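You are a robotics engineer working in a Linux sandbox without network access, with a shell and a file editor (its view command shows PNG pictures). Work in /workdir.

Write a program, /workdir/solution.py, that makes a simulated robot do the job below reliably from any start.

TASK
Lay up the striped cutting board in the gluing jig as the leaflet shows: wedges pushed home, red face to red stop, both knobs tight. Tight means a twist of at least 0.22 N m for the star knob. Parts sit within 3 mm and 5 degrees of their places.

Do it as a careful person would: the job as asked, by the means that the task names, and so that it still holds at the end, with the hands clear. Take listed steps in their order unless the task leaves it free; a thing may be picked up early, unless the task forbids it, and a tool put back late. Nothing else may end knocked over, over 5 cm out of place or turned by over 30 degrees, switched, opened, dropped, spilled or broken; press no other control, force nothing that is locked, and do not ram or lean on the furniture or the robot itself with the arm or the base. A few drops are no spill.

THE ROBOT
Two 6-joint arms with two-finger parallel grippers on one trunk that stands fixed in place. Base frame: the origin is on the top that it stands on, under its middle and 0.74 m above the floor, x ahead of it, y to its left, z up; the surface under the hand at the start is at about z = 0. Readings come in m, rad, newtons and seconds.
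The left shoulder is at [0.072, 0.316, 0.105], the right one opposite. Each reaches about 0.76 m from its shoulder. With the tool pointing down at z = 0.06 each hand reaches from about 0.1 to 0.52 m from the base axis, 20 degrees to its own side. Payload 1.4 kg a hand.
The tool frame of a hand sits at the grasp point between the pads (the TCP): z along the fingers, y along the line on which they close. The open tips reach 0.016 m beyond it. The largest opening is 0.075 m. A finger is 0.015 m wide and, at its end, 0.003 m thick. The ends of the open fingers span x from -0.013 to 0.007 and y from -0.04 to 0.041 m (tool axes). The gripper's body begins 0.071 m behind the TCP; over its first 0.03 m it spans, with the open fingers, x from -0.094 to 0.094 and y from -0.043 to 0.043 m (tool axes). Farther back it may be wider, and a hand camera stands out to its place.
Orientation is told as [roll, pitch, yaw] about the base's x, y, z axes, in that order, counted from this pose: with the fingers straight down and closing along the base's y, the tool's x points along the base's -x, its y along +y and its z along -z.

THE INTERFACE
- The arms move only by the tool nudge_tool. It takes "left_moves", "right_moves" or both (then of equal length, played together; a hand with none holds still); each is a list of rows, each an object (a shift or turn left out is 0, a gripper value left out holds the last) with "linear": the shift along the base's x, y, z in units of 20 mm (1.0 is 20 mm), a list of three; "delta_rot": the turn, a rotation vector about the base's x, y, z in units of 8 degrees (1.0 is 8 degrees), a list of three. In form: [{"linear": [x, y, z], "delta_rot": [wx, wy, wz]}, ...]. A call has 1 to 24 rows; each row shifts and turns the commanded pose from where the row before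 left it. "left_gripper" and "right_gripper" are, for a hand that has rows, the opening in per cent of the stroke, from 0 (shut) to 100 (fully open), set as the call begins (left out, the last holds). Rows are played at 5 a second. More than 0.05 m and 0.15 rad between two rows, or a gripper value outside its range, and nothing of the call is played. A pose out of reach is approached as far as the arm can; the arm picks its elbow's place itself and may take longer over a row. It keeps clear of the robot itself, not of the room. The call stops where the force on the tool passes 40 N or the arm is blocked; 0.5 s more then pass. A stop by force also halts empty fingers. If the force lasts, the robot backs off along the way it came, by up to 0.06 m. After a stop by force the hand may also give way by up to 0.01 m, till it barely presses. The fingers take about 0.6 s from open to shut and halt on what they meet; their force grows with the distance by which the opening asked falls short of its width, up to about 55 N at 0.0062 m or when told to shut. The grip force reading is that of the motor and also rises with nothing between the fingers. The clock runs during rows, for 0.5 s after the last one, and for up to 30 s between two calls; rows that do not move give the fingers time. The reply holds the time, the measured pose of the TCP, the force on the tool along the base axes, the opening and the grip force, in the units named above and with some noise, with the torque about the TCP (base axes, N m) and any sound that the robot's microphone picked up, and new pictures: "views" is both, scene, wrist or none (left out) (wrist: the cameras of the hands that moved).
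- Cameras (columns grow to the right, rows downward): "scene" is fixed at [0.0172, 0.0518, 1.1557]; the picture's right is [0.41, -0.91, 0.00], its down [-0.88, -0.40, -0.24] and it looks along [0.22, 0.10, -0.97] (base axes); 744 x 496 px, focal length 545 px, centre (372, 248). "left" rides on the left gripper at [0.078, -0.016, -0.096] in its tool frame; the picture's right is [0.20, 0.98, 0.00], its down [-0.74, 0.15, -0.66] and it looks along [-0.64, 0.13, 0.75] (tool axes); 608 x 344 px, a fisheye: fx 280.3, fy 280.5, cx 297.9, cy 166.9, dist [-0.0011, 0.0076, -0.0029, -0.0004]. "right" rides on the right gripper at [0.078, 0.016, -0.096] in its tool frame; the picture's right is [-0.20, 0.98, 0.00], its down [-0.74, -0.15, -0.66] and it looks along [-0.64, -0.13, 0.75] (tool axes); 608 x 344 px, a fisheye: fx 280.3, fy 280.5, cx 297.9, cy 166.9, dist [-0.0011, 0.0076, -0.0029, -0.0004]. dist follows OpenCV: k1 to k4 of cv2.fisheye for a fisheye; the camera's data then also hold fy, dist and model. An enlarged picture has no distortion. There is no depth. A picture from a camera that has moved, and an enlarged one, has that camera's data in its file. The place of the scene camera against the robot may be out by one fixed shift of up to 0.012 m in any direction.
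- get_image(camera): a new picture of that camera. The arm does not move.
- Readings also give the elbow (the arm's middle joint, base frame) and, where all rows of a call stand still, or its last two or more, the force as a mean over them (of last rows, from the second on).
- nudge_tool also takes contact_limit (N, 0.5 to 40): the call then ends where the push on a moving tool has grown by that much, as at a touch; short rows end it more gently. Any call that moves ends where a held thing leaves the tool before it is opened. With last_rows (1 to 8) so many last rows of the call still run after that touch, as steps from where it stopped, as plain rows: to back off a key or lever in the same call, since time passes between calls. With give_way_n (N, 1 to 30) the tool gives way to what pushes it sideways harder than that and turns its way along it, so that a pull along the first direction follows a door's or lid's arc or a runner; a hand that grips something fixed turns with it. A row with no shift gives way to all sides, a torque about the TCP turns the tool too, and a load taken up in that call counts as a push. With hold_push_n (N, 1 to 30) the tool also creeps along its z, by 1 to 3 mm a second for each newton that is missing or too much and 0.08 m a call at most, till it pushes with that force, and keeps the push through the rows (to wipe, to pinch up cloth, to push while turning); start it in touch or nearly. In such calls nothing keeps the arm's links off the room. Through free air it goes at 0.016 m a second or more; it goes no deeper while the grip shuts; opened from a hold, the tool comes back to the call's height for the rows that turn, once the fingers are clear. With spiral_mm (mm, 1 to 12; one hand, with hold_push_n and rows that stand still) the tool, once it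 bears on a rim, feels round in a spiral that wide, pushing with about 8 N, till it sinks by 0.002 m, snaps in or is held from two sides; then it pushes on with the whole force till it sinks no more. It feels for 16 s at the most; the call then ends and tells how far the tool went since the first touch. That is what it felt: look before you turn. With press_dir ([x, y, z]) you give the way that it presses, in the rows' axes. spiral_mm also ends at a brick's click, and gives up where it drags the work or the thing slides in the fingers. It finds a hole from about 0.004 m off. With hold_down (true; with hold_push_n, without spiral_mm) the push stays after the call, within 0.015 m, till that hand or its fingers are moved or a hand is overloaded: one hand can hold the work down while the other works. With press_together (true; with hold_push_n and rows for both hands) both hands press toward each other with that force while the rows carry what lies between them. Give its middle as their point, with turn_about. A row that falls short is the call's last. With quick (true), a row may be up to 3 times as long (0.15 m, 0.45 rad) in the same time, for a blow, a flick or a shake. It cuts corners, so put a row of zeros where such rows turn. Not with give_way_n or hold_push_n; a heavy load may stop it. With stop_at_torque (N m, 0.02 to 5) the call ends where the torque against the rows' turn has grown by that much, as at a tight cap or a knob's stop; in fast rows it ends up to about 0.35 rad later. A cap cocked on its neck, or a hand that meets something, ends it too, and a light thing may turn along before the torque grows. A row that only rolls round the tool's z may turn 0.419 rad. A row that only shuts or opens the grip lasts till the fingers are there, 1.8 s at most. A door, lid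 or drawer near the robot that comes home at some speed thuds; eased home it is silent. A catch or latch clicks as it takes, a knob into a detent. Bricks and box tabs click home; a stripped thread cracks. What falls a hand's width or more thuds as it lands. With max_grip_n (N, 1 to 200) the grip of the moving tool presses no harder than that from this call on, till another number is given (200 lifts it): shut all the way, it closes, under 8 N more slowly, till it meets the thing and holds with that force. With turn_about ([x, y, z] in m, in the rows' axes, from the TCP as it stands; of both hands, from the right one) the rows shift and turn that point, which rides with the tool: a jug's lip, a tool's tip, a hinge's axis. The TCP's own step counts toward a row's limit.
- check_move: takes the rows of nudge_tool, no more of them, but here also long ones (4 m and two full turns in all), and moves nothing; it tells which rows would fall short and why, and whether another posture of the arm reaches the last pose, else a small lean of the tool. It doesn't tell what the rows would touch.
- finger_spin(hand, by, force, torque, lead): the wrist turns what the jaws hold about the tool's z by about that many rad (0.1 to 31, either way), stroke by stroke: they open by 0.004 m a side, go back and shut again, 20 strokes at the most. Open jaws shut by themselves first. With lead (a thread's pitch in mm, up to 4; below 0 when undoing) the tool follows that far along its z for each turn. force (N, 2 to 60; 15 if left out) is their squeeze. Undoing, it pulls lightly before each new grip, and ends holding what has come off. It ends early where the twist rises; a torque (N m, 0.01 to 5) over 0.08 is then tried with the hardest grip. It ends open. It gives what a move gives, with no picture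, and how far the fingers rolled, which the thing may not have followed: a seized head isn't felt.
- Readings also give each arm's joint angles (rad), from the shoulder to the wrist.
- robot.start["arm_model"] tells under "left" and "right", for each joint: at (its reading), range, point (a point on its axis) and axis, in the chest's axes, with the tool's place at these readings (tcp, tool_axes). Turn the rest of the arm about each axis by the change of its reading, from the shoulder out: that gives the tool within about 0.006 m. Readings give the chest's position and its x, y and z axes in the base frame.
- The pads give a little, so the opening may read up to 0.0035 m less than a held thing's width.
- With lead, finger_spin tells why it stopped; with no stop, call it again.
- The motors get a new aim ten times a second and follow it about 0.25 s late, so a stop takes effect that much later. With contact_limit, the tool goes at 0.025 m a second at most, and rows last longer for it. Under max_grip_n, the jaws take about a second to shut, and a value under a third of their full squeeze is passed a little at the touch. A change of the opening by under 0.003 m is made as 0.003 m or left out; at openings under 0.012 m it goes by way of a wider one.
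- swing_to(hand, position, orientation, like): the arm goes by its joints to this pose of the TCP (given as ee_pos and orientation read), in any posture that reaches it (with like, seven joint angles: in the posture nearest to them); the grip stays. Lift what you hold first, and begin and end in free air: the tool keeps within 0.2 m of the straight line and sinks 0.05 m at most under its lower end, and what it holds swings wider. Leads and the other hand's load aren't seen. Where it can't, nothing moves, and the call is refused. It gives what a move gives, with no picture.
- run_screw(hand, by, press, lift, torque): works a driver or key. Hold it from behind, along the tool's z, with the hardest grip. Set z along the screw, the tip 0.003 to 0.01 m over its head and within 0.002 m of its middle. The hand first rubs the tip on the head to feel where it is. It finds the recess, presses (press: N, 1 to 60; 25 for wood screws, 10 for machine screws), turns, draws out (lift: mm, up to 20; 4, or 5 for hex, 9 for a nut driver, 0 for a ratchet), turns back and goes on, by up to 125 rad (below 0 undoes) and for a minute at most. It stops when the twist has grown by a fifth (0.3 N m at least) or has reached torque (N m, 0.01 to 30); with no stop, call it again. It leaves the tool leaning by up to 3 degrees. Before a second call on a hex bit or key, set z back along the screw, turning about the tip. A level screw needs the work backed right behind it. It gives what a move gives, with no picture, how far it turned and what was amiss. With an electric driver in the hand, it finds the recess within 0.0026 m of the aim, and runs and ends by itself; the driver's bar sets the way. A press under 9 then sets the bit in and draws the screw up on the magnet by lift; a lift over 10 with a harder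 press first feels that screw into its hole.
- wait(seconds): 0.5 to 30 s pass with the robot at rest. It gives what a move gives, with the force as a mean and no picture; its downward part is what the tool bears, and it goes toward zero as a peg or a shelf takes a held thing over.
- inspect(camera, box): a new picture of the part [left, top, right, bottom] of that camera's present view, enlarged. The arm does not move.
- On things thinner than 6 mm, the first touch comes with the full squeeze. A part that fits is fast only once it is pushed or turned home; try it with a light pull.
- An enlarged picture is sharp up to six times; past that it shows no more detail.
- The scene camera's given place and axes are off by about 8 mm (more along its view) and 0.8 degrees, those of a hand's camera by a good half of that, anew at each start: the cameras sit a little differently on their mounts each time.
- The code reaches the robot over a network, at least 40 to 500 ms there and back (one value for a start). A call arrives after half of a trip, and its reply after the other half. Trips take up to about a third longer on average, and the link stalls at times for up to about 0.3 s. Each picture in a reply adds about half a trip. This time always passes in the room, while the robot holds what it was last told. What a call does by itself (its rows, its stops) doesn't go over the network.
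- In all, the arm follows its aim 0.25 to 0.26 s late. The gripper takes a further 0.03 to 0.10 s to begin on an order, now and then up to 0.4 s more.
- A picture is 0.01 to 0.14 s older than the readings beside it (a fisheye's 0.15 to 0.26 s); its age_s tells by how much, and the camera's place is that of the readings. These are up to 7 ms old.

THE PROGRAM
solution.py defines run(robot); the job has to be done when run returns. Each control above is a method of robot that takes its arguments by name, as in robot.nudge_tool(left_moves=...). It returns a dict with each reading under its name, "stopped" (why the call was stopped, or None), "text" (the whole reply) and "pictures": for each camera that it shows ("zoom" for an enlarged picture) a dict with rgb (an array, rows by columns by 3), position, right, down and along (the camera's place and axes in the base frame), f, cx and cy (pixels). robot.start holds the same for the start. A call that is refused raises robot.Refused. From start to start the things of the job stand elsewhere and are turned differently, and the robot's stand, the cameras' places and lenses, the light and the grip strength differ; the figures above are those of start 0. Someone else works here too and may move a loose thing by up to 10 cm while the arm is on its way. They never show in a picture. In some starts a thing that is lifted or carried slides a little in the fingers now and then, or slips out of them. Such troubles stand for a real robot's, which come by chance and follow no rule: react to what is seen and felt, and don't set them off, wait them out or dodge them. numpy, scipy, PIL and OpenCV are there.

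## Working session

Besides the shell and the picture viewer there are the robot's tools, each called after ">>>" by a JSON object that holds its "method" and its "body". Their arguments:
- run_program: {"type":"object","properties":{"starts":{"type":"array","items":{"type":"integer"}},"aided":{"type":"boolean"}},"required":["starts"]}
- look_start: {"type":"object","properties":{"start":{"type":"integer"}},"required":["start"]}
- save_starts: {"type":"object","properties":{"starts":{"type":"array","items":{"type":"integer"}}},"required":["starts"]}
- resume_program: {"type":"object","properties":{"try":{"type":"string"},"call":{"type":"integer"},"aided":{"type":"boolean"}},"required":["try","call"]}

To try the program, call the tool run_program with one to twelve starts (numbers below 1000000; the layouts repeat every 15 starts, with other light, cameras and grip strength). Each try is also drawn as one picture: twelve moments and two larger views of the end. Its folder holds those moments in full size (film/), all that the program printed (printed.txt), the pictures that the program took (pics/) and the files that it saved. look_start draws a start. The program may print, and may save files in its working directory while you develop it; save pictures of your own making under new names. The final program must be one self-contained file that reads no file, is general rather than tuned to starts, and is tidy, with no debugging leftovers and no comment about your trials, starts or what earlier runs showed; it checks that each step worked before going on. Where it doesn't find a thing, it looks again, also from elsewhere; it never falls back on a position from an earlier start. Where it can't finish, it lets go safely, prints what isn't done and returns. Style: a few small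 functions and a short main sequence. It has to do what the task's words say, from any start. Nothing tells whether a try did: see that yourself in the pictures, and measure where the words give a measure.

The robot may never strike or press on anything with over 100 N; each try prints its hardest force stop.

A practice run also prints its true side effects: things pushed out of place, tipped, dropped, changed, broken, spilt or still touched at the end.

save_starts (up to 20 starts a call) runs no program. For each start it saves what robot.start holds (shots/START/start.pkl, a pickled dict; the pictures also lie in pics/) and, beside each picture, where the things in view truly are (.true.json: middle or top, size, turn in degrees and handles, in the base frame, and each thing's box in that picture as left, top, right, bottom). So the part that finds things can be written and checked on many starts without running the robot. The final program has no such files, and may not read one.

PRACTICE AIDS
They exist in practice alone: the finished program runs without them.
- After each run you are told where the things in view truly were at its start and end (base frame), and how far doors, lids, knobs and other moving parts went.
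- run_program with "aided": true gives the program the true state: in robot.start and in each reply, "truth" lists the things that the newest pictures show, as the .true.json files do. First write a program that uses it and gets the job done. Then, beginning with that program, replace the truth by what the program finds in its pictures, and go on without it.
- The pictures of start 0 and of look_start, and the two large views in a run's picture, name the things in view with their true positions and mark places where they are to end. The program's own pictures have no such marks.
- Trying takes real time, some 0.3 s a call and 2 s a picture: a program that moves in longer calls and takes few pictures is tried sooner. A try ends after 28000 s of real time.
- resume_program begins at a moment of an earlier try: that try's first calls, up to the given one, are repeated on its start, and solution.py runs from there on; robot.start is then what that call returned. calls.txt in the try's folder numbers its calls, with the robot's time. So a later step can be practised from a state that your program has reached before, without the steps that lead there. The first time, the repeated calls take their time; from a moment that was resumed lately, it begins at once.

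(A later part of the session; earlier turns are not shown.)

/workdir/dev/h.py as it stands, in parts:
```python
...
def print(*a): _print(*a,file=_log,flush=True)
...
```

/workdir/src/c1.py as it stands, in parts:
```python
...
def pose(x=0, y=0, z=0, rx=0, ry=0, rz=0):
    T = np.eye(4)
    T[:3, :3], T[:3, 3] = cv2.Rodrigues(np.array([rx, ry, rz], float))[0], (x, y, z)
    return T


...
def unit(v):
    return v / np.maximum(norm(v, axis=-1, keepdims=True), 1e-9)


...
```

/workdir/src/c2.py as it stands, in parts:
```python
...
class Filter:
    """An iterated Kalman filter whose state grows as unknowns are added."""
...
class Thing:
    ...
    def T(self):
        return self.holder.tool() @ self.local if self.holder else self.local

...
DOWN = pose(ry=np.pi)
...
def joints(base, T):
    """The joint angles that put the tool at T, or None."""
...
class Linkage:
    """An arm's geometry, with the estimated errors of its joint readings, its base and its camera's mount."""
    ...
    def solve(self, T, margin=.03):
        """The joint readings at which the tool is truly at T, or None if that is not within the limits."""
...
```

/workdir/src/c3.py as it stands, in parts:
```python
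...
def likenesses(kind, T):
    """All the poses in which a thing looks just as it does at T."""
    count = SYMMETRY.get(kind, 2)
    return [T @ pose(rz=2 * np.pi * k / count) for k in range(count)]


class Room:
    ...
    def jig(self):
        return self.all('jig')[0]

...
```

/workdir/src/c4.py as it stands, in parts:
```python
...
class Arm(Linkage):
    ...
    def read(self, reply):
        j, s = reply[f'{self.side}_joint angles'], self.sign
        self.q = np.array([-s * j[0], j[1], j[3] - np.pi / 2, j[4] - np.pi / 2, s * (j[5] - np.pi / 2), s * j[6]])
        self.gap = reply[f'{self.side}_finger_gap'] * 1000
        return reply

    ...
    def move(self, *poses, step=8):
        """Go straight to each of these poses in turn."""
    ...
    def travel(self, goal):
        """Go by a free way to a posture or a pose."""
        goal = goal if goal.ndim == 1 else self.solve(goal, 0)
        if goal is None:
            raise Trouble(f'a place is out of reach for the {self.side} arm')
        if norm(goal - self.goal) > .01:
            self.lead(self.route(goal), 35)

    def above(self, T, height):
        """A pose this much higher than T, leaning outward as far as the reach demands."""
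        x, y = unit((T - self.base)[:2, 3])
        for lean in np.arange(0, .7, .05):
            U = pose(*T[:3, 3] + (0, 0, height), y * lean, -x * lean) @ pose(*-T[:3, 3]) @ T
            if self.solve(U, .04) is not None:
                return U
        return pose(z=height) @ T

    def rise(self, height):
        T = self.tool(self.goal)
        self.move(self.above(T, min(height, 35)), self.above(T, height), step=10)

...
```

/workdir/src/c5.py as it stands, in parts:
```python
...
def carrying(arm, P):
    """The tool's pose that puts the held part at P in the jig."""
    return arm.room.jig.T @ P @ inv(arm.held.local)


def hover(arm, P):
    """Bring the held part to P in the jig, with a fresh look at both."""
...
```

```bash
cd /workdir && cat src/c5* dev/h.py dev/mk.sh dev/lg.sh dev/mall.sh dev/mock.py dev/mockx.py; ls; ls dev runs
```

```text
# ---------------------------------------------------------------- finding

LOOKOUTS = {'left': [lookout(*view) for view in ((.4, -1), (-.1, -1), (-.5, -1), (-.8, 1), (-.3, 1), (.2, 1), (.7, 1))],
            'right': [np.array([.5, .1, -.2, -.1, 1.05, -1.9])]
            + [lookout(*view) for view in ((.4, 1), (-.1, 1), (.9, -1), (.5, -1), (.2, -1))]}


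def seat_camera(arm):
    """Learn from its view of the fingers how the camera sits on the hand."""
    picture, own = arm.look(), Thing(arm.filter, 'fingers', fingers(round(arm.gap, 1)))
    own.put(pose(), [.1] * 3 + [.001] * 3, arm)
    picture.mask_hand([palm(round(arm.gap))])
    picture.measure(own, least=.7)
    picture.mask_hand([own.shape, palm(round(arm.gap))])
    return picture


def survey(room):
    """Look over the bench with both hands until all things are found."""
    pictures = []
    for arm in room.arms:
        arm.rise(45)
    for arm in room.arms:
        for q in LOOKOUTS[arm.side]:
            if arm is room.left or arm.leeway(q, arm.obstacles(), least=60) > 50:
                arm.travel(q)
                pictures.append(seat_camera(arm))
                if room.all('jig'):
                    room.follow(pictures[-1], room.jig)
                elif len(pictures) >= 4:
                    room.discover(pictures, ['jig'])
        if not room.all('jig'):
            raise Trouble('the jig is not to be seen')
        room.discover(pictures, ['leaflet'])
        arm.park()
    room.discover(pictures, WANTED)
    room.top = ConvexHull(np.concatenate([apply(thing.T, thing.shape.corners)[:, :2] for thing in room.things]
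                                         + [[arm.base[:2, 3] for arm in room.arms]])).equations


# ---------------------------------------------------------------- taking and putting down

Hold = collections.namedtuple('Hold', 'cost reach seat width fits')
Plan = collections.namedtuple('Plan', 'cost arm hold gap part_pose tool_pose')


@functools.cache
def holds(kind):
    """The ways to hold a part, the best first.  The tool's pose on the part is reach at first, and seat once the
    pads have turned the part square to them; fits tells whether it can be fitted in that hold."""
    if kind == 'knob':
        spots = [(0, pose(z=27), 34.4, True)]
    elif kind == 'wedge':
        spots = [(2 * (k % 2), pose(z=60, rz=k * np.pi / 2), 30 + 8 * (k % 2), k == 0) for k in range(4)]
    else:
        best, height, width = (-57, 25, 32) if kind == 'caul' else (22, 30, STRIPS[kind])
        spots = [(abs(x) / 5, pose(best + x, z=height), width, True) for x in (0, 10)]
        spots += [((x / 40) ** 2, pose(x, z=height), width, False) for x in (0, -25, 25, -50, 50, -75, 75, -95, 95)]
    found = []
    for (cost, T, width, fits), lean, roll in itertools.product(spots, (0, 10, -10, 20, -20, 32, -32, 45, -45), (0, 11, -11, 22, -22, 32, -32)):
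        reach, seat = [T @ pose(z=-10, rx=r * DEG) @ pose(ry=lean * DEG) @ pose(z=10) @ DOWN for r in (roll, 0)]
        found.append(Hold(cost + abs(lean) / 8 + abs(roll) / 4, reach, seat, width, fits and abs(lean) <= 10 * (kind != 'knob')))
    return sorted(found, key=lambda hold: hold.cost)


def best_opening(arm, T, width, obstacles):
    """The leeway of the open hand at T, and the gap that gives it."""
    q = arm.solve(T, .05)
    if q is None or arm.solve(pose(z=30) @ T, .02) is None:
        return -1, 0
    obstacles = obstacles + [(BENCH, pose(z=-3))]
    return max((arm.leeway(q, obstacles, gap, least=10), gap) for gap in np.minimum(width + np.array([28, 18, 11, 6]), 75))


def fitting_place(arm, kind, place, seat):
    """The way round in which a part that is held like this can be brought to its place in the jig, or None."""
    options = [(q, P) for P in likenesses(kind, place) for q in [arm.solve(arm.room.jig.T @ P @ seat, .12)] if q is not None]
    return min(options, key=lambda option: abs(option[0][5]))[1] if options and arm.side == 'left' else None


def plan_grasp(arms, part, T, place):
    """The best way to take a part that lies at T.  One that needs a second grasp before fitting costs over 25."""
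    best = Plan(np.inf, *[None] * 5)
    for hold, arm in itertools.product(holds(part.kind), arms):
        if hold.cost < best.cost:
            direct = hold.fits and fitting_place(arm, part.kind, place, hold.seat) is not None
            cost = hold.cost + (0 if direct else 25 + (arm.side == 'right'))
            for U in likenesses(part.kind, T) if cost < best.cost else ():
                leeway, gap = best_opening(arm, U @ hold.reach, hold.width, arm.obstacles([part]) + [(part.shape, U)])
                total = cost + max(8 - leeway, 0) ** 2 / 2 + abs(arm.solve(U @ hold.reach)[5]) / 2 if leeway > 1 else np.inf
                if total < best.cost:
                    best = Plan(total, arm, hold, gap, U, U @ hold.reach)
    return best


def still_there(picture, part):
    """Look whether a part lies as it did, but for a shift along its length."""
    part.put(part.T, np.maximum(lying(part.T, 2.5, .04), (50 * part.shape.long, 0, 0, 0, 0, 0)))
    return picture.measure(part, picture.arm.room.things, .65)


def approach(room, part, place):
    """Bring an open hand close over the part, looking at it twice on the way; returns the plan for the grasp."""
    for _ in range(6):
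        plan = plan_grasp(room.arms, part, part.T, place)
        arm = plan.arm
        if arm is None:
            raise Trouble(f'no hand can get at the {part.kind}')
        room.arms[arm is room.left].park()
        arm.grip(75)
        arm.travel(arm.above(plan.tool_pose, 90))
        for height in (90, 30):
            picture = arm.look()
            room.refresh(picture, part)
            if not (height < 90 and still_there(picture, part) or room.seek([picture], part, part.middle, 130, .3)):
                raise Trouble(f'the {part.kind} is gone')
            before, plan = plan, plan_grasp([arm], part, part.T, place)
            if plan.arm is None or (apart(plan.tool_pose, before.tool_pose) > (height / 3, .4)).any():
                break
            if height < 90:
                return plan
            arm.move(pose(z=30) @ plan.tool_pose)
        arm.rise(50)
    raise Trouble(f'the {part.kind} is not seen well')


def check_hold(arm):
    """Look where the held part sits in the hand; it may have slid."""
    part, picture = arm.held, arm.look()
    for shift, turn, least in ((2, .03, .8), (7, .15, .55)):
        part.put(part.local, (40 if part.shape.long else shift, .7, shift, .01, turn, .007), arm)
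        if picture.measure(part, least=least):
            return picture
    raise Trouble(f'the {part.kind} is not in the hand as it should be')


def pick(room, part, place):
    """Take the part and lift it; returns the arm that has it."""
    _, arm, hold, gap, _, T = approach(room, part, place)
    arm.grip(gap)
    arm.settle(pose(z=24) @ T, (2, DEG))
    arm.move(T, step=6)
    if abs((arm.tool() - T)[2, 3]) > 7:
        raise Trouble(f'a finger has landed on something at the {part.kind}')
    arm.grip(0)
    if not -4.5 < arm.gap - hold.width < 2.5:
        raise Trouble(f'the fingers have missed the {part.kind}')
    part.put(pose(*(inv(arm.tool()) @ T)[:3, 3] * (1, 0, 1)) @ inv(hold.seat), np.zeros(6), arm)
    arm.held = part
    arm.rise(122)
    check_hold(arm)
    return arm


def fit_to_place(arm, place):
    """The held part's place, the right way round, if it can be fitted as it is held; else None."""
    kind, seat = arm.held.kind, inv(arm.held.local)
    if any((apart(hold.seat, seat) < (11, .2)).all() for hold in holds(kind) if hold.fits):
        return fitting_place(arm, kind, place, seat)
    return None


def release(arm, extra=8):
    """Open the fingers a little and draw them out."""
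    part = arm.held
    T = part.T
    arm.grip(arm.gap + extra)
    part.put(T, (3, 3, 2, .02, .02, .03))
    arm.held = None
    arm.goal = arm.q
    arm.command([arm.q], 30)
    arm.rise(90)
    arm.grip(75)


def free_spot(arm, part, place):
    """A bare spot on the bench where the held part can be put down and the left hand can take it for fitting."""
    room, options, obstacles = arm.room, [], arm.obstacles() + [arm.body(arm.q)[0], arm.room.left.body(arm.room.left.q)[0]]
    for x, y, turn in RANDOM.uniform((110, -200, -np.pi), (480, 560, np.pi), (4000, 3)):
        T = pose(x, y, rz=turn)
        inside = (apply(T, part.shape.corners)[:, :2] @ room.top[:, :2].T + room.top[:, 2]).max() < 0
        if inside and len(options) < 150 and arm.solve(T @ inv(part.local), .1) is not None:
            space = clearance([(part.shape, T)], obstacles, 45)
            options += [(space - norm((T - part.T)[:2, 3]) / 40, T)] * int(space > 12)
    for _, T in sorted(options, key=lambda option: -option[0]):
        leeway, _ = best_opening(arm, T @ inv(part.local), arm.gap, arm.obstacles())
        if leeway > 8 and plan_grasp([room.left], part, T, place).cost < 3:
            return T
    raise Trouble(f'there is no room to put down the {part.kind}')


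def put_down(arm, part, place):
    spot = free_spot(arm, part, place)
    arm.travel(arm.above(spot @ inv(part.local), 80))
    arm.room.refresh(check_hold(arm))
    arm.move(*[pose(z=z) @ spot @ inv(part.local) for z in (28, -1.5)], step=6)
    release(arm, 16)


def fetch(room, part, place):
    """Get the part into the left hand, by way of the bench if need be; returns its place, the right way round."""
    for _ in range(3):
        arm = pick(room, part, place)
        if fit_to_place(arm, place) is not None:
            return fit_to_place(arm, place)
        put_down(arm, part, place)
    raise Trouble(f'the {part.kind} does not come into the right hold')


# ---------------------------------------------------------------- fitting

def carrying(arm, P):
    """The tool's pose that puts the held part at P in the jig."""
    return arm.room.jig.T @ P @ inv(arm.held.local)


def hover(arm, P):
    """Bring the held part to P in the jig, with a fresh look at both."""
    arm.travel(arm.above(carrying(arm, P), 45))
    arm.move(carrying(arm, P))
    picture = check_hold(arm)
    if not picture.measure(arm.room.jig, arm.room.things, .4):
        raise Trouble('the jig is not seen')


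def in_jig(room, part):
    return inv(room.jig.T) @ part.T


def inspect(room, part, spread):
    """Look at a part in the jig; returns its pose there."""
    arm = room.left
    turn = np.arctan2(*arm.tool()[1::-1, 0])
    views = [arm.above(pose(*part.middle, rz=turn + more) @ pose(-back) @ DOWN, 100)
             for back in ((80, 40, 0) if part.shape.long else (20, 0)) for more in (np.pi, 0, 2.5, -2.5)]
    arm.travel(views[arm.first_free(views, arm.obstacles())])
    picture = arm.look()
    picture.measure(room.jig, room.things, .4)
    part.put(part.T, spread)
    if not picture.measure(part, room.things):
        raise Trouble(f'the {part.kind} is not where it was put')
    return in_jig(room, part)


def push_strip(room, strip, place):
    """Push a strip toward the fence with the side of the shut fingers, low enough not to tip it."""
    arm, width = room.left, STRIPS[strip.kind]
    start, end = in_jig(room, strip)[0, 3] - width / 2 - 8, place[0, 3] - width / 2 + 7
    tips = [lambda x, y=y, lean=lean, turn=turn: room.jig.T @ pose(x, y * np.sign(turn), PLATE + 7, ry=-lean * DEG) @ pose(z=TIP, rz=turn) @ DOWN
            for y, lean in ((0, 10), (10, 10), (21, 10), (21, 6), (21, 2)) for turn in np.array([1, -1]) * np.sign(arm.q[5]) * np.pi / 2]
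    tip = tips[arm.first_free([tip(start) for tip in tips], arm.obstacles([strip]), 0)]
    arm.grip(0)
    arm.travel(arm.above(tip(start), 75))
    arm.settle(pose(z=30) @ tip(start), (1.5, DEG))
    arm.move(tip(start), tip(end), step=4)
    arm.move(tip(end - 15))
    arm.rise(80)
    arm.grip(75)
    strip.put(room.jig.T @ place, lying(place, 3, .02))


def lay_strip(room, strip, place):
    """Lower one end between the rails, slide it up to its rail, then lower the other end."""
    arm, place = room.left, fetch(room, strip, place)
    tilted = lambda inset, height, tilt: pose(-9) @ place @ pose(120 - inset, 0, height, ry=tilt * DEG) @ pose(-120)
    hover(arm, tilted(7, 33, 5))
    arm.settle(carrying(arm, tilted(7, 12, 5)), (1.6, .7 * DEG))
    arm.move(*[carrying(arm, tilted(*way)) for way in ((7, 1, 5), (-8, 1, 5), (-7, -1, -1), (-1, -3, 0))], step=3)
    release(arm, 7)
    print('released', twist(inv(place) @ inspect(room, strip, (20, 3, 4, .02, .04, .02))).round(3))
    push_strip(room, strip, place)
    print('pushed', twist(inv(place) @ inspect(room, strip, (2.5, 3, 3, .02, .03, .02))).round(3))


def set_wedge(room, wedge, place):
    arm, place = room.left, fetch(room, wedge, place)
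    hover(arm, pose(-2, 0, 50) @ place)
    arm.settle(carrying(arm, pose(-2, 0, 41) @ place))
    arm.move(*[carrying(arm, pose(x, 0, z) @ place) for x, z in ((-2, 24), (0, 0))], step=4)
    print('wedge in', twist(inv(place) @ in_jig(room, wedge)))
    for z in (-5, -10, -15, -20):
        arm.move(carrying(arm, pose(0, 0, z) @ place), step=4)
        print('wedge pressed', twist(inv(place) @ in_jig(room, wedge)))
    arm.move(carrying(arm, pose(0, 0, -1) @ place))
    release(arm, 16)
    print('wedge', twist(inv(place) @ inspect(room, wedge, (3, 3, 3, .03, .03, .03))).round(3))


def places():
    """Each part's kind, its place in the jig and how it is fitted, in the leaflet's order."""
    widths = np.array([STRIPS[wood] for wood in LAY_UP])
    steps = [(wood, pose(x, 0, PLATE, rz=np.pi / 2), lay_strip) for wood, x in zip(LAY_UP, widths / 2 - np.cumsum(widths))]
    return steps + [('wedge', pose(-155, y, PLATE), set_wedge) for y in (STOP_Y, -STOP_Y)]


def fit(room, kind, place, method):
    loose = [part for part in room.all(kind) if part not in room.fitted]
    part = min(loose, key=lambda part: plan_grasp(room.arms, part, part.T, place).cost)
    method(room, part, place)
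    room.fitted.append(part)


def run(robot):
    room = Room(robot)
    survey(room)
    for kind, place, method in places():
        fit(room, kind, place, method)


# ================= dev harness
import pickle,time,traceback,os,sys
np.set_printoptions(precision=2,suppress=True,linewidth=170)
_log=open('log.txt','w');_print=print
def print(*a): _print(*a,file=_log,flush=True)
class Proxy:
    def __init__(s,robot): s.r=robot;s.n=0;s.start=robot.start;s.Refused=robot.Refused;s.truth={};s.last=robot.start
    def __getattr__(s,name):
        def f(**k):
            r=getattr(s.r,name)(**k);s.n+=1
            if 'time' in r: s.last=r
            sd=k.get('hand') or k.get('camera') or ('left' if 'left_moves' in k else 'right')
            o={a:(len(b) if a.endswith('moves') else b) for a,b in k.items() if a not in('position','orientation','like')}
            print('  #%d'%s.n,r.get('time'),name[:5],o,r.get(sd+'_ee_pos'),'F',r.get(sd+'_contact_force'),'gap',r.get(sd+'_finger_gap'),r['stopped'] or '',*[v for a,v in r.items() if 'sound' in a])
            if r['stopped'] or name not in('nudge_tool','get_image','swing_to') or set(k)-{sd+'_moves',sd+'_gripper','views'} and name=='nudge_tool': print('     TEXT',[l for l in r['text'].split('\n') if not l.startswith(('left','right','chest','time'))])
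            if r.get('truth'): s.truth=r['truth']
            return r
        return f
def draw(pic,scale=1):
    im=(pic.rgb*(.8+.2*pic.clear[...,None])).clip(0,255).astype(np.uint8)
    for t,view in pic.seen:
        try: P=pic.outline(t.shape,view,[])[0]
        except Exception: continue
        for u in pic.project(apply(view,P)): cv2.circle(im,(int(round(u[0])),int(round(u[1]))),0,(0,255,0),1)
    cv2.imwrite('o%03d.png'%pic.n,im[...,::-1])
_look=Arm.look
def look(s):
    p=_look(s);p.n=s.robot.n;p.seen=[];return p
Arm.look=look
_measure=Picture.measure
def measure(s,thing,others=(),least=.55):
    e=s.view(thing);r=_measure(s,thing,others,least)
    if r is not None: print('    measure#%d'%s.n,thing.kind,r,'share %.2f'%s.share,'moved',twist(inv(e)@s.view(thing))*[1,1,1,57.3,57.3,57.3])
    if r is not None: s.seen=[x for x in s.seen if x[0] is not thing]+[(thing,s.view(thing))];draw(s)
    return r
Picture.measure=measure
Room.note=lambda s,tag,pic,thing,score,T:print('    ',tag,'#%d'%pic.n,thing.kind,'%.2f'%score,T[:2,3],'%.0f'%(twist(T)[5]/DEG))
def traced(f,after=None):
    def g(*a,**k):
        t=time.process_time();print('>',f.__name__,*[x.kind if isinstance(x,Thing) else x.side if isinstance(x,Arm) else '' for x in a]);r=f(*a,**k)
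        print('<',f.__name__,'cpu %.1f'%(time.process_time()-t),after(a,r) if after else '');return r
    return g
for _n in 'survey pick put_down free_spot hover release inspect push_strip'.split():
    if _n in globals(): globals()[_n]=traced(globals()[_n])
approach=traced(approach,lambda a,r:('cost %.1f'%r.cost,r.arm.side,twist(r.hold.reach@DOWN)*[1,1,1,57.3,57.3,57.3],r.gap))
check_hold=traced(check_hold,lambda a,r:twist(inv(a[0].held.local)@DOWN)*[1,1,1,57.3,57.3,57.3])
_move=Arm.move
def move(s,*P,**k):
    _move(s,*P,**k);print('    miss',(s.tool()-P[-1])[:3,3],twist(s.tool()@inv(P[-1]))[3:]/DEG,'dq',(s.q-s.goal)/DEG)
Arm.move=move
_settle=Arm.settle
def settle(s,T,*a,**k):
    _settle(s,T,*a,**k);print('    settled',(s.tool()-T)[:3,3],twist(s.tool()@inv(T))[3:]/DEG)
Arm.settle=settle
_command=Arm.command;CMD=[]
def command(s,aims,step):
    q=s.q;_command(s,aims,step);CMD.append((s.robot.n,s.side,q,np.array(aims),s.q,s.droop(s.q),s.held and s.held.kind))
Arm.command=command
def dump(room,name):
    pickle.dump(CMD,open('cmd.pkl','wb'))
    th=lambda t:(t.kind,t.index,t.guess,t.holder and t.holder.side)
    d=dict(x=room.filter.x,P=room.filter.P,things=[th(t) for t in room.things],fitted=[room.things.index(t) for t in room.fitted],top=getattr(room,'top',None),n=room.left.robot.n,
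        arms=[{k:getattr(a,k) for k in('q','gap','aim','goal','slack_at')} for a in room.arms])
    pickle.dump(d,open(name+'.pkl','wb'));print('=== checkpoint',name,'call',d['n'])
def load(room,path):
    d=pickle.load(open(path,'rb'));A={a.side:a for a in room.arms}
    for k,i,g,h in d['things']:
        t=Thing(room.filter,k);t.index,t.guess,t.holder=i,g,A.get(h);room.things.append(t)
        if h: A[h].held=t
    room.filter.x,room.filter.P,room.top=d['x'],d['P'],d['top'];room.fitted=[room.things[i] for i in d['fitted']]
    for a,v in zip(room.arms,d['arms']): a.__dict__.update({k:v[k] for k in('q','gap','aim','goal','slack_at')})
    room.left.robot.n=d['n']
def report(room):
    for t in room.things: print('  thing',t.kind,t.T[:3,3],twist(t.T)[3:]/DEG,'in jig',twist(inv(room.jig.T)@t.T)*[1,1,1,57.3,57.3,57.3])
def run(robot):
    robot=Proxy(robot);room=Room(robot);t0=time.process_time()
    try:
        if RESUME: load(room,RESUME)
        else: survey(room);report(room);dump(room,'c0')
        if 'experiment' in globals(): experiment(room)
        else:
          for kind,place,method in places()[len(room.fitted):UPTO]:
            print('=== fit',kind);fit(room,kind,place,method);dump(room,'c%d'%len(room.fitted))
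    except Exception as e:
        print(traceback.format_exc());_print('FAIL',repr(e)[:200]);dump(room,'cx')
    report(room);_print('fitted',len(room.fitted),'calls',robot.n,'cpu %.0f'%(time.process_time()-t0))
#!/bin/bash
# usage: mk.sh UPTO [RESUME_PKL] [experiment.py]   |  mk.sh final
cd /workdir
if [ "$1" = final ]; then cat src/c[1-9].py > solution.py; exit; fi
{ cat src/c[1-9].py dev/h.py; echo "UPTO=$1"; if [ -n "$2" ]; then echo "RESUME='/workdir/$2'"; else echo "RESUME=None"; fi; [ -n "$3" ] && cat $3; } > solution.py
python3 -m py_compile solution.py && echo ok
#!/bin/bash
# lg.sh run from-pattern to-pattern [all]
sed -n "/$2/,/$3/p" /workdir/runs/$1/log.txt | sed "s/left_moves/L/;s/right_moves/R/;s/nudge //;s/_gripper//;s/  */ /g" | cut -c1-150 | if [ -z "$4" ]; then grep -v "^ #.*gap [0-9.]* *$" | grep -v "^[<>] \(release\|push\|check_hold left\|pick\|insp\|hover left\)"; else cat; fi
#!/bin/bash
cd /workdir; export OMP_NUM_THREADS=1; python3 dev/mock.py 0$1 1$1 2$1 3$1 4$1 5$1 6$1 7$1 > dev/o1 2>&1 & python3 dev/mock.py 8$1 9$1 10$1 11$1 12$1 13$1 14$1 > dev/o2 2>&1; wait; cat dev/o1 dev/o2
# planner test without physics or vision: mock.py start[:seed] ...
import glob,sys,time,pickle,traceback
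exec(''.join(open(f).read() for f in sorted(glob.glob('src/c[1-9].py'))))
exec('def things'+open('dev/vt.py').read().split('def things')[1].split('def survey_log')[0]);sys.path.insert(0,'dev');import truth as TR
np.set_printoptions(precision=2,suppress=True,linewidth=190)
_print=print;print=lambda *a:None
class Pic:
    def __init__(s,arm): s.arm=arm
    def measure(s,*a,**k): return True
class Robot:
    def __init__(s,n): s.start=pickle.load(open(f'shots/{n%15}/start.pkl','rb'))
ROWS=[0]
def nudge(s,rows,**o): s.q=s.aim;ROWS[0]+=len(rows);return {'stopped':None}
def grip(s,gap): s.gap=gap if gap>0 or not s.want else s.want
Arm.nudge=nudge;Arm.grip=grip;Arm.look=lambda s:Pic(s);Arm.LAG=np.zeros(6)+1e-9;Arm.droop=lambda s,q:np.zeros(6);Arm.want=0;Arm.regain=lambda s:None
Room.refresh=lambda *a,**k:None;Room.seek=lambda *a,**k:True
_approach=approach;OUT=[]
def approach(*a):
    r=_approach(*a);r[1].want=r.hold.width;t=twist(r.hold.reach@DOWN);OUT.append('%s%s%.0f'%(a[1].kind[:2],r[1].side[0].upper(),r[0])+('(%d,%d,%d)'%(t[0],t[4]/DEG,t[3]/DEG) if r[0]>4 else ''));return r
_release=release
def release(arm,*a): _release(arm,*a);arm.want=0
exec(open('dev/mockx.py').read())
for arg in sys.argv[1:]:
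    n,seed=(list(map(int,arg.split(':')))+[None])[:2]
    room=Room(Robot(n));t0=time.time();OUT.clear();ROWS[0]=0
    for k,T in things(n)[::-1]:
        t=Thing(room.filter,k);t.put(T,np.zeros(6));room.things.append(t)
    if not room.all('leaflet'): t=Thing(room.filter,'leaflet');t.put(room.jig.T@pose(175),np.zeros(6));room.things.append(t)
    room.top=ConvexHull(np.concatenate([apply(t.T,t.shape.corners)[:,:2] for t in room.things]+[[a.base[:2,3] for a in room.arms]])).equations
    try:
        for a in room.arms: a.q=a.aim=a.goal=lookout(.3,a.sign);a.park()
        for kind,place,method in places(): fit(room,kind,place,method)
    except Trouble as e: OUT.append('FAIL %s @%s'%(e,[f.name+':%d'%f.lineno for f in traceback.extract_tb(e.__traceback__)][2:]))
    _print(arg,'%.0fs rows %d'%(time.time()-t0,ROWS[0]),*OUT,flush=True)
__pycache__
dev
pics
runs
shots
solution.py
src
start0
dev:
campose.pkl
campose.py
campose2.py
camtruth.py
camtruth0.pkl
camtruth1.pkl
col.pkl
colstats.py
e1.py
e2.py
e3.py
e4.py
e5.py
errmodel.py
errmodel2.py
exp_base.py
fingfit.py
fingfit2.py
h.py
jigfit.py
kin.py
lag.py
lay.py
leaf.py
lg.sh
m1.png
m2.png
m3.png
mall.sh
mk.sh
mock.py
mockx.py
mont.py
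notes0.pkl
notes12.pkl
notes14.pkl
notes8.pkl
notes9.pkl
o1
o2
scale.py
sn.py
st.py
stiff.py
t1.py
t2.py
t3.py
truth.py
vis0.py
vt.py
x1.py

runs:
002_start0
003_start0
004_start14
004_start4
004_start8
005_start14
005_start4
005_start8
006_start14
007_start0
007_start1
007_start2
007_start3
007_start4
007_start5
007_start6
007_start7
008_start10
008_start11
008_start12
008_start13
008_start14
008_start7
008_start8
008_start9
009_start0
010_start0
011_start0
012_start0
013_start0
014_start0
015_start0
```

```bash
cd /workdir && sed -n 44,125p src/c2.py; cat dev/x1.py; cat dev/mockx.py; ls runs/014_start0 runs/014_start0/pics | head -80
```

```text
def lying(T, shift, turn):
    """The spread, along its own axes, of a pose on a level surface."""
    up = abs(T[2, :3]) > .7
    return np.r_[np.where(up, .3, shift), np.where(up, turn, .003)]


class Thing:
    """Something whose pose is estimated: in the room, or in the frame of the tool that holds it."""

    def __init__(self, filter_, kind, shape=None):
        self.filter, self.kind, self.shape = filter_, kind, shape or SHAPES[kind]
        self.index, self.guess, self.holder = filter_.add(np.zeros(6)), None, None

    def put(self, T, spread, holder=None):
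        self.guess, self.holder = T, holder
        self.filter.renew(self.index, spread)

    @property
    def local(self):
        return self.guess @ pose(*self.filter.x[self.index])

    @property
    def T(self):
        return self.holder.tool() @ self.local if self.holder else self.local

    @property
    def middle(self):
        return apply(self.T, self.shape.middle)


# ---------------------------------------------------------------- the arms' build

LINKS = [(2, (0, 0, 0)), (1, (20, 0, 0)), (1, (0, 0, 264)), (1, (245, 0, 60)), (0, (0, 0, -74)), (2, (0, 0, 0))]
DOWN = pose(ry=np.pi)
FLANGE = pose(-44, 0, -166.3) @ DOWN
LOWEST = np.array([-2.58, -1.53, -1.535, -3.106, -1.535, -2.059])
HIGHEST = np.array([2.58, 2.05, 1.483, -.035, 1.535, 2.059])
SAG = np.array([0, .01, .02, .13, .13, 0])


def chain(base, q):
    """The frames of the six joints and of the tool."""
    frames = [base]
    for (axis, offset), angle in zip(LINKS, q):
        frames.append(frames[-1] @ pose(*offset, *np.eye(3)[axis] * angle))
    return frames[1:] + [frames[-1] @ FLANGE]


def joints(base, T):
    """The joint angles that put the tool at T, or None."""
    W = inv(base) @ T @ inv(FLANGE)
    heading = np.arctan2(W[1, 3], W[0, 3])
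    W = pose(rz=-heading) @ W
    pitch, roll, yaw = np.arctan2(W[0, 2], W[2, 2]), -np.arcsin(W[1, 2].clip(-1, 1)), np.arctan2(W[1, 0], W[1, 1])
    r, z = W[0, 3] - 20 + 74 * np.sin(pitch), W[2, 3] + 74 * np.cos(pitch)
    upper, fore = 264, np.hypot(245, 60)
    cosine = (r * r + z * z - upper ** 2 - fore ** 2) / (2 * upper * fore)
    if abs(cosine) > 1:
        return None
    bend = np.arccos(cosine)
    shoulder = np.arctan2(r, z) - np.arctan2(fore * np.sin(bend), upper + fore * cosine)
    elbow = bend - np.arctan2(245, 60)
    return np.array([heading, shoulder, elbow, pitch - shoulder - elbow, roll, yaw])


class Linkage:
    """An arm's geometry, with the estimated errors of its joint readings, its base and its camera's mount."""
    SLACK = np.full(6, .0025)

    def __init__(self, filter_, side):
        self.filter, self.side, self.sign = filter_, side, 1 if side == 'left' else -1
        self.base, self.q, self.slack_at = pose(60, 300 * self.sign, 105), None, np.zeros(6)
        along, right = unit(np.array([-.6431, .1332 * self.sign, .7541])), unit(np.array([.2028 * self.sign, .9792, 0]))
        self.mount = pose(78.2, -16.2 * self.sign, -96)
        self.mount[:3, :3] = np.c_[right, np.cross(along, right), along]
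        self.offset, self.slack = filter_.add([.01, .015, .045, .045, .03, .04]), filter_.add(self.SLACK)
        self.sag, self.foot = filter_.add([0, .02, .04, .05, .07, 0]), filter_.add([12, 8, 6, .008, .018, .005])
        self.seat = filter_.add([7, 7, 7, .006, .006, .006])
        self.index = np.r_[self.offset, self.slack, self.sag, self.foot, self.seat]

    def loosen(self, q):
        """The errors that no model covers hold only near the posture in which they were seen."""
def experiment(room):
    a=room.left
    for i in range(5):
        r=a.nudge([{}]*(1+i),**({'views':'wrist'} if i in(1,4) else {}));print(a.q,r['left_orientation'],r['left_elbow'],[l for l in r['text'].split('\n') if not l.startswith(('right','chest','time','left_'))])
runs/014_start0:
c0.pkl
c1.pkl
c2.pkl
c3.pkl
c4.pkl
calls.txt
cmd.pkl
cx.pkl
film
film.png
log.txt
o005.png
o007.png
o009.png
o012.png
o014.png
o016.png
o018.png
o021.png
o023.png
o025.png
o028.png
o030.png
o032.png
o037.png
o039.png
o049.png
o053.png
o061.png
o074.png
o077.png
o079.png
o087.png
o090.png
o099.png
o108.png
o111.png
o113.png
o120.png
o123.png
o132.png
o147.png
o151.png
o153.png
o160.png
o164.png
o172.png
o185.png
o188.png
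pics
printed.txt
solution.py

runs/014_start0/pics:
000_left.json
000_left.png
000_right.json
000_right.png
000_scene.json
000_scene.png
006_left.json
006_left.png
009_left.json
009_left.png
011_left.json
011_left.png
016_left.json
016_left.png
019_left.json
019_left.png
021_left.json
021_left.png
024_left.json
024_left.png
028_right.json
028_right.png
030_right.json
030_right.png
033_right.json
```

View /workdir/start0/pics/000_scene.png

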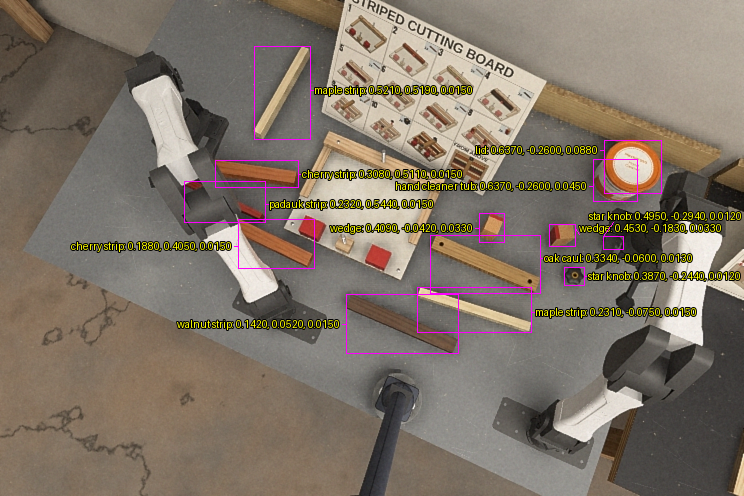

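```bash
cd /workdir && sed -i 's/LOWEST = np.array(\[-2.58, -1.53, -1.535,/LOWEST = np.array([-2.58, -1.53, -.96,/' src/c2.py && grep -n "^LOWEST" src/c2.py && time dev/mall.sh
```

```text
79:LOWEST = np.array([-2.58, -1.53, -.96, -3.106, -1.535, -2.059])
0 9s rows 1951 chL0 maL0 waL0 paL0 maL28(-3,-19,0) maL1 chL0 weR27(0,0,0) weL1 weR28(1,0,15) weL1
1 7s rows 1919 chL0 maL0 waR27(22,0,0) waL0 paL6(22,0,-21) maL0 chL0 weL4(-1,-9,10) weR30(-5,-32,0) weL2
2 5s rows 1798 chL0 maL0 waL2 paL0 maL4(33,9,0) chL2 weL26(1,0,15) weL1 weR28(-1,-9,0) weL2
3 4s rows 1577 chL0 maL2 waL0 paL0 maL6(22,0,21) chL0 weL7(-1,-9,21) weL27(1,0,15) weL1
4 5s rows 1837 chL0 maL4 waL1 paL0 maL12(20,-9,-31) chL0 weR26(0,0,0) weL2 weR29(3,0,31) weL0
5 3s rows 1715 chL0 maL0 waL0 paL0 maL4(20,-9,-10) chL0 weL1 weR28(1,0,15) weL1
6 5s rows 1566 chL0 maL0 waL0 paL2 maL0 chL4(20,-9,-10) weL0 weL29(0,-7,-7) weL0
7 7s rows 1426 chL5(23,9,-10) maL0 waL0 paL0 maL36(-30,-31,-21) maL0 chL32(-7,-45,0) chL1 FAIL a place is out of reach for the left arm @['set_wedge:1115', 'fetch:1042', 'pick:978', 'approach:19', 'approach:950', 'travel:809']
8 6s rows 1649 chL0 maL0 waL0 paL0 maL13(20,-9,-31) chL1 weL20(0,0,0) weL26(1,0,15) weL1
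9 6s rows 1869 chL0 maL0 waL2 paL0 maL29(-5,-32,0) maL2 chL0 weL25(0,0,0) weL1 weR26(0,0,0) weL1
10 4s rows 1716 chL0 maL0 waL1 paL0 maL1 chL0 weL1 weR26(0,0,0) weL2
11 8s rows 1909 chL0 maL0 waL1 paL0 maL35(16,-31,-21) maL0 chL0 weL25(0,0,0) weL1 weR35(0,-35,-35) weL1
12 7s rows 2010 chL0 maL0 waR26(22,0,0) waL2 paL0 maL1 chL0 weR27(0,0,0) weL1 weR29(-3,-19,0) weL0
13 5s rows 1689 chL0 maL3 waL0 paL0 maL6(22,0,21) chL0 weL7(-1,-9,21) weR26(0,0,0) weL1
14 3s rows 1623 chL0 maL1 waL1 paL0 maL0 chL0 weL0 weR30(0,-17,0) weL1
real	0m47.791s
user	1m28.945s
sys	0m0.192s
```

```bash
cd /workdir && cat dev/lay.py dev/truth.py | head -70; dev/lg.sh 014_start0 "checkpoint c4" "Traceback" all | head -30
```

```text
exec(open('dev/vt.py').read().split("if __name__")[0])
ims=[]
for s in map(int,sys.argv[1:]):
    im=np.full((420,560,3),255,np.uint8);px=lambda p:np.int32(np.c_[330-p[:,1]*.42,370-p[:,0]*.42])
    for k,T in things(s):
        for h in SHAPES[k].hulls: cv2.polylines(im,[cv2.convexHull(px(apply(T,h.points)))],True,(0,0,0))
        cv2.putText(im,k[:3],tuple(px(T[None,:3,3])[0].tolist()),0,.4,(255,0,0))
    for y in(300,-300):
        for r in(45,440,600): cv2.circle(im,tuple(px(np.array([[60,y]]))[0].tolist()),int(r*.42),(0,150,255))
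    ims.append(im)
mont(ims,'dev/m1.png',2,1,sys.argv[1:])
import json,numpy as np,glob
def run_dir(s): return f'runs/007_start{s}' if s<7 else f'runs/008_start{s}'
EXTRA={2:[('star knob',(.196,-.11,.012),-141)],10:[('star knob',(.134,.019,.012),-85)]}
def truth(s):
    s%=15;th=json.load(open(f'shots/{s}/pics/000_scene.true.json'))['things']
    for f in glob.glob(f'shots/{s}/pics/*.true.json'):
        th+=[t for t in json.load(open(f))['things'] if not any(t['name']==u['name'] and t['centre']==u['centre'] for u in th)]
    for n,c,y in EXTRA.get(s,[]):
        if not any(t['name']==n and np.allclose(t['centre'],c) for t in th): th.append(dict(name=n,centre=list(c),yaw=y,size=[.038,.038,.024]))
    return th
def jig(s):
    t=[t for t in truth(s) if t['name']=='lid'][0];a=np.radians(t['yaw']+90);c,n=np.cos(a),np.sin(a)
    return np.array(t['centre'][:2])-np.array([[c,-n],[n,c]])@[.201,-.49],a
=== checkpoint c4 call 185
=== fit maple
> pick maple 
> approach maple 
 #186 438.7 {'L': 5, 'left': 100.0} [0.3531, 0.3058, 0.1361] F [-4.5, -1.2, -2.7] gap 0.075 
 #187 443.8 {'L': 21} [0.5549, 0.5339, 0.1473] F [-5.7, -3.1, -2.0] gap 0.075 
 #188 444.6 {'L': 1, 'views': 'wrist'} [0.5572, 0.5346, 0.1279] F [-15.2, -5.2, -8.2] gap 0.075 
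 seek #188 maple 0.91 [654.97 541.17] 0
 measure#188 maple False share 0.45 moved [-0. 0. 0. 0. 0. 0.]
 fail #188 maple 0.00 [654.97 541.17] 0
Traceback (most recent call last):
```

```bash
cd /workdir && python3 - <<'E'
import re
s=open('src/c4.py').read()
old=s[s.index('    def above(self'):s.index('    def rise(self')]
new='''    def above(self, T, height):
        """A pose this much higher than T, leaning outward and drawn back as far as the reach demands."""
        x, y = unit((T - self.base)[:2, 3])
        for back, lean in itertools.product(np.array([0, .3, .6, 1]) * height, np.arange(0, .6, .05)):
            U = pose(*T[:3, 3] + (-x * back, -y * back, height), y * lean, -x * lean) @ pose(*-T[:3, 3]) @ T
            if self.solve(U, .04) is not None:
                return U
        return pose(z=height) @ T

'''
open('src/c4.py','w').write(s.replace(old,new))
E
OMP_NUM_THREADS=1 python3 dev/mock.py 7 7 11; OMP_NUM_THREADS=1 python3 dev/lay.py 7 11 0 9
```

```text
7 10s rows 1416 chL5(23,9,-10) maL0 waL0 paL0 maL36(-30,-31,-21) maL2 chL32(-7,-45,0) chL1 FAIL a place is out of reach for the left arm @['set_wedge:1115', 'fetch:1042', 'pick:978', 'approach:19', 'approach:950', 'travel:809']
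7 8s rows 1424 chL5(23,9,-10) maL0 waL0 paL0 maL36(-30,-31,-21) maL2 chL32(-7,-45,0) chL0 FAIL a place is out of reach for the left arm @['set_wedge:1115', 'fetch:1042', 'pick:978', 'approach:19', 'approach:950', 'travel:809']
11 9s rows 1923 chL0 maL0 waL1 paL0 maL35(16,-31,-21) maL0 chL0 weL25(0,0,0) weL1 weR35(0,-49,0) weL2
```

View /workdir/dev/m1.png

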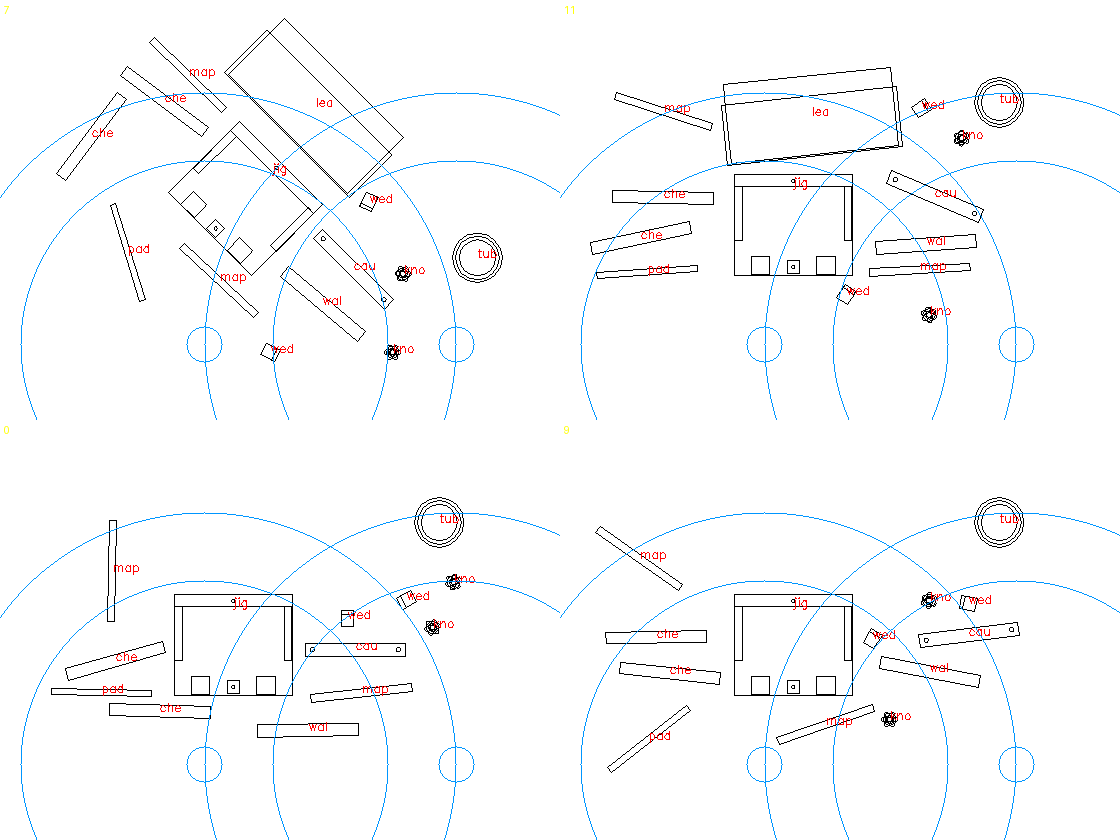

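```bash
cd /workdir && python3 - <<'E'
s=open('src/c4.py').read()
s=s.replace("""        x, y = unit((T - self.base)[:2, 3])
        for back, lean in itertools.product(np.array([0, .3, .6, 1]) * height, np.arange(0, .6, .05)):""","""        x, y = unit((T - self.base)[:2, 3])
        for back, lean in itertools.product(np.array([0, .3, -.3, .6, -.6, 1]) * height, np.arange(0, .6, .05)):""")
open('src/c4.py','w').write(s)
E
cat > dev/t4.py <<'E'
import glob,pickle
exec(''.join(open(f).read() for f in sorted(glob.glob('src/c[1-9].py'))))
np.set_printoptions(precision=2,suppress=True,linewidth=190)
L=Linkage(Filter(),'left')
for r in (100,130,160,200):
  for z in (30,60,100,150,200):
    print(r,z,[ (joints(L.base,pose(60+r,300,z,rz=a)@DOWN)[1:4], L.solve(pose(60+r,300,z,rz=a)@DOWN) is not None) for a in (0,1.5)])
E
OMP_NUM_THREADS=1 python3 dev/t4.py;OMP_NUM_THREADS=1 python3 dev/mock.py 7
```

```text
100 30 [(array([-0.46,  0.99, -0.52]), True), (array([-0.63,  1.06, -0.43]), True)]
100 60 [(array([-0.5 ,  0.88, -0.39]), True), (array([-0.65,  0.95, -0.3 ]), True)]
100 100 [(array([-0.51,  0.73, -0.22]), True), (array([-0.65,  0.79, -0.14]), True)]
100 150 [(array([-0.48,  0.52, -0.03]), False), (array([-0.61,  0.57,  0.03]), False)]
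100 200 [(array([-0.43,  0.28,  0.15]), False), (array([-0.54,  0.33,  0.21]), False)]
130 30 [(array([-0.32,  0.91, -0.58]), True), (array([-0.48,  1.  , -0.52]), True)]
130 60 [(array([-0.36,  0.81, -0.45]), True), (array([-0.51,  0.89, -0.38]), True)]
130 100 [(array([-0.38,  0.66, -0.28]), True), (array([-0.52,  0.74, -0.21]), True)]
130 150 [(array([-0.37,  0.45, -0.08]), True), (array([-0.5 ,  0.53, -0.03]), False)]
130 200 [(array([-0.32,  0.22,  0.1 ]), False), (array([-0.44,  0.29,  0.15]), False)]
160 30 [(array([-0.19,  0.81, -0.62]), True), (array([-0.34,  0.92, -0.58]), True)]
160 60 [(array([-0.23,  0.72, -0.49]), True), (array([-0.38,  0.82, -0.44]), True)]
160 100 [(array([-0.26,  0.58, -0.32]), True), (array([-0.4 ,  0.67, -0.27]), True)]
160 150 [(array([-0.25,  0.38, -0.12]), True), (array([-0.39,  0.47, -0.08]), True)]
160 200 [(array([-0.21,  0.14,  0.07]), False), (array([-0.34,  0.23,  0.11]), False)]
200 30 [(array([-0.03,  0.67, -0.64]), True), (array([-0.18,  0.8 , -0.62]), True)]
200 60 [(array([-0.07,  0.58, -0.51]), True), (array([-0.22,  0.71, -0.49]), True)]
200 100 [(array([-0.1 ,  0.45, -0.35]), True), (array([-0.24,  0.57, -0.32]), True)]
200 150 [(array([-0.1 ,  0.25, -0.15]), True), (array([-0.24,  0.37, -0.13]), True)]
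200 200 [(array([-0.07,  0.02,  0.05]), False), (array([-0.2 ,  0.13,  0.07]), False)]
7 9s rows 1507 chL5(23,9,-10) maL0 waL0 paL0 maL36(-30,-31,-21) maL2 chL32(-7,-45,0) chL1 weL15(1,9,31) FAIL a move is out of reach for the left arm @['set_wedge:1116', 'hover:1059', 'move:761']
```

```bash
cd /workdir && python3 - <<'E'
s=open('src/c5.py').read()
s=s.replace('''    options = [(q, P) for P in likenesses(kind, place) for q in [arm.solve(arm.room.jig.T @ P @ seat, .12)] if q is not None]
    return min(options, key=lambda option: abs(option[0][5]))[1] if options and arm.side == 'left' else None
''','''    reach = lambda P, z: arm.solve(pose(z=z) @ arm.room.jig.T @ P @ seat, .08)
    options = [P for P in likenesses(kind, place) if reach(P, 0) is not None and reach(P, DROP.get(kind, 20)) is not None]
    return min(options, key=lambda P: abs(reach(P, 0)[5])) if options and arm.side == 'left' else None
''')
s=s.replace('''Hold = collections''','''DROP = {'wedge': 41, 'caul': 55, 'knob': 28}
Hold = collections''')
s=s.replace('''def hover(arm, P):
    """Bring the held part to P in the jig, with a fresh look at both."""
    arm.travel(arm.above(carrying(arm, P), 45))
    arm.move(carrying(arm, P))
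''','''def hover(arm, P, height):
    """Bring the held part this high over P in the jig, and take a fresh look at both."""
    arm.travel(arm.above(carrying(arm, P), height + 45))
    arm.move(arm.above(carrying(arm, P), height))
''')
s=s.replace("hover(arm, tilted(7, 33, 5))","hover(arm, tilted(7, 12, 5), 21)")
s=s.replace("hover(arm, pose(-2, 0, 50) @ place)","hover(arm, pose(-2, 0, 41) @ place, 10)")
open('src/c5.py','w').write(s)
E
OMP_NUM_THREADS=1 python3 dev/mock.py 7 8; dev/mk.sh 8 runs/014_start0/c4.pkl
```

```text
7 13s rows 1946 chL5(23,9,-10) maL0 waL0 paL0 maL36(-30,-31,-21) maL2 chL32(-7,-45,0) chL1 weL27(0,0,0) weL0 weR28(-1,0,15) weL0
8 5s rows 1649 chL0 maL0 waL0 paL0 maL13(20,-9,-31) chL1 weL20(0,0,0) weL26(1,0,15) weL2
ok
```

>>> {"method": "resume_program", "body": {"try": "014_start0", "call": 185}}

```text
start 0: the program ran to its end; ended at 610 s after 80 calls; force stops 0; side effects: none; picture: runs/016_start0/film.png
truly, at the start (base frame, m): cherry strip middle [0.308, 0.511, 0.015], turned -74.0 degrees; maple strip middle [0.231, -0.075, 0.015], turned 96.0 degrees; walnut strip middle [0.142, 0.052, 0.015], turned -89.0 degrees; padauk strip middle [0.232, 0.544, 0.015], turned -91.0 degrees; maple strip middle [0.521, 0.519, 0.015], turned 179.0 degrees; cherry strip middle [0.188, 0.405, 0.015], turned 88.0 degrees; wedge middle [0.453, -0.183, 0.033], turned -151.0 degrees; wedge middle [0.409, -0.042, 0.033], turned 90.0 degrees; oak caul middle [0.334, -0.06, 0.013], turned 0.0 degrees; star knob middle [0.387, -0.244, 0.012], turned 105.0 degrees; star knob middle [0.495, -0.294, 0.012], turned -11.0 degrees; lid middle [0.637, -0.26, 0.088], turned -90.0 degrees; hand cleaner tub middle [0.637, -0.26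, 0.045], turned -90.0 degrees
truly, at the end (base frame, m): cherry strip middle [0.421, 0.229, 0.033], turned 90.0 degrees; maple strip middle [0.398, 0.231, 0.033], turned 90.0 degrees; walnut strip middle [0.374, 0.229, 0.033], turned -90.0 degrees; padauk strip middle [0.352, 0.23, 0.033], turned 90.0 degrees; maple strip middle [0.336, 0.231, 0.033], turned 90.0 degrees; cherry strip middle [0.313, 0.254, 0.039], turned -90.0 degrees; wedge middle [0.453, -0.183, 0.033], turned -151.0 degrees; wedge middle [0.409, -0.042, 0.033], turned 90.0 degrees; oak caul middle [0.334, -0.06, 0.013], turned 0.0 degrees; star knob middle [0.387, -0.244, 0.012], turned 105.0 degrees; star knob middle [0.495, -0.294, 0.012], turned -11.0 degrees; leaflet middle [0.594, 0.2, 0.133], turned -95.0 degrees; narrow rail middle [0.172, -0.691, 0.01], turned -89.0 degrees; wide rail middle [0.172, -0.774, 0.01], turned -91.0 degrees; narrow rail middle [0.172, -0.862, 0.01], turned -88.0 degrees
FAIL Trouble('the cherry is not where it was put')
fitted 5 calls 265 cpu 7
```

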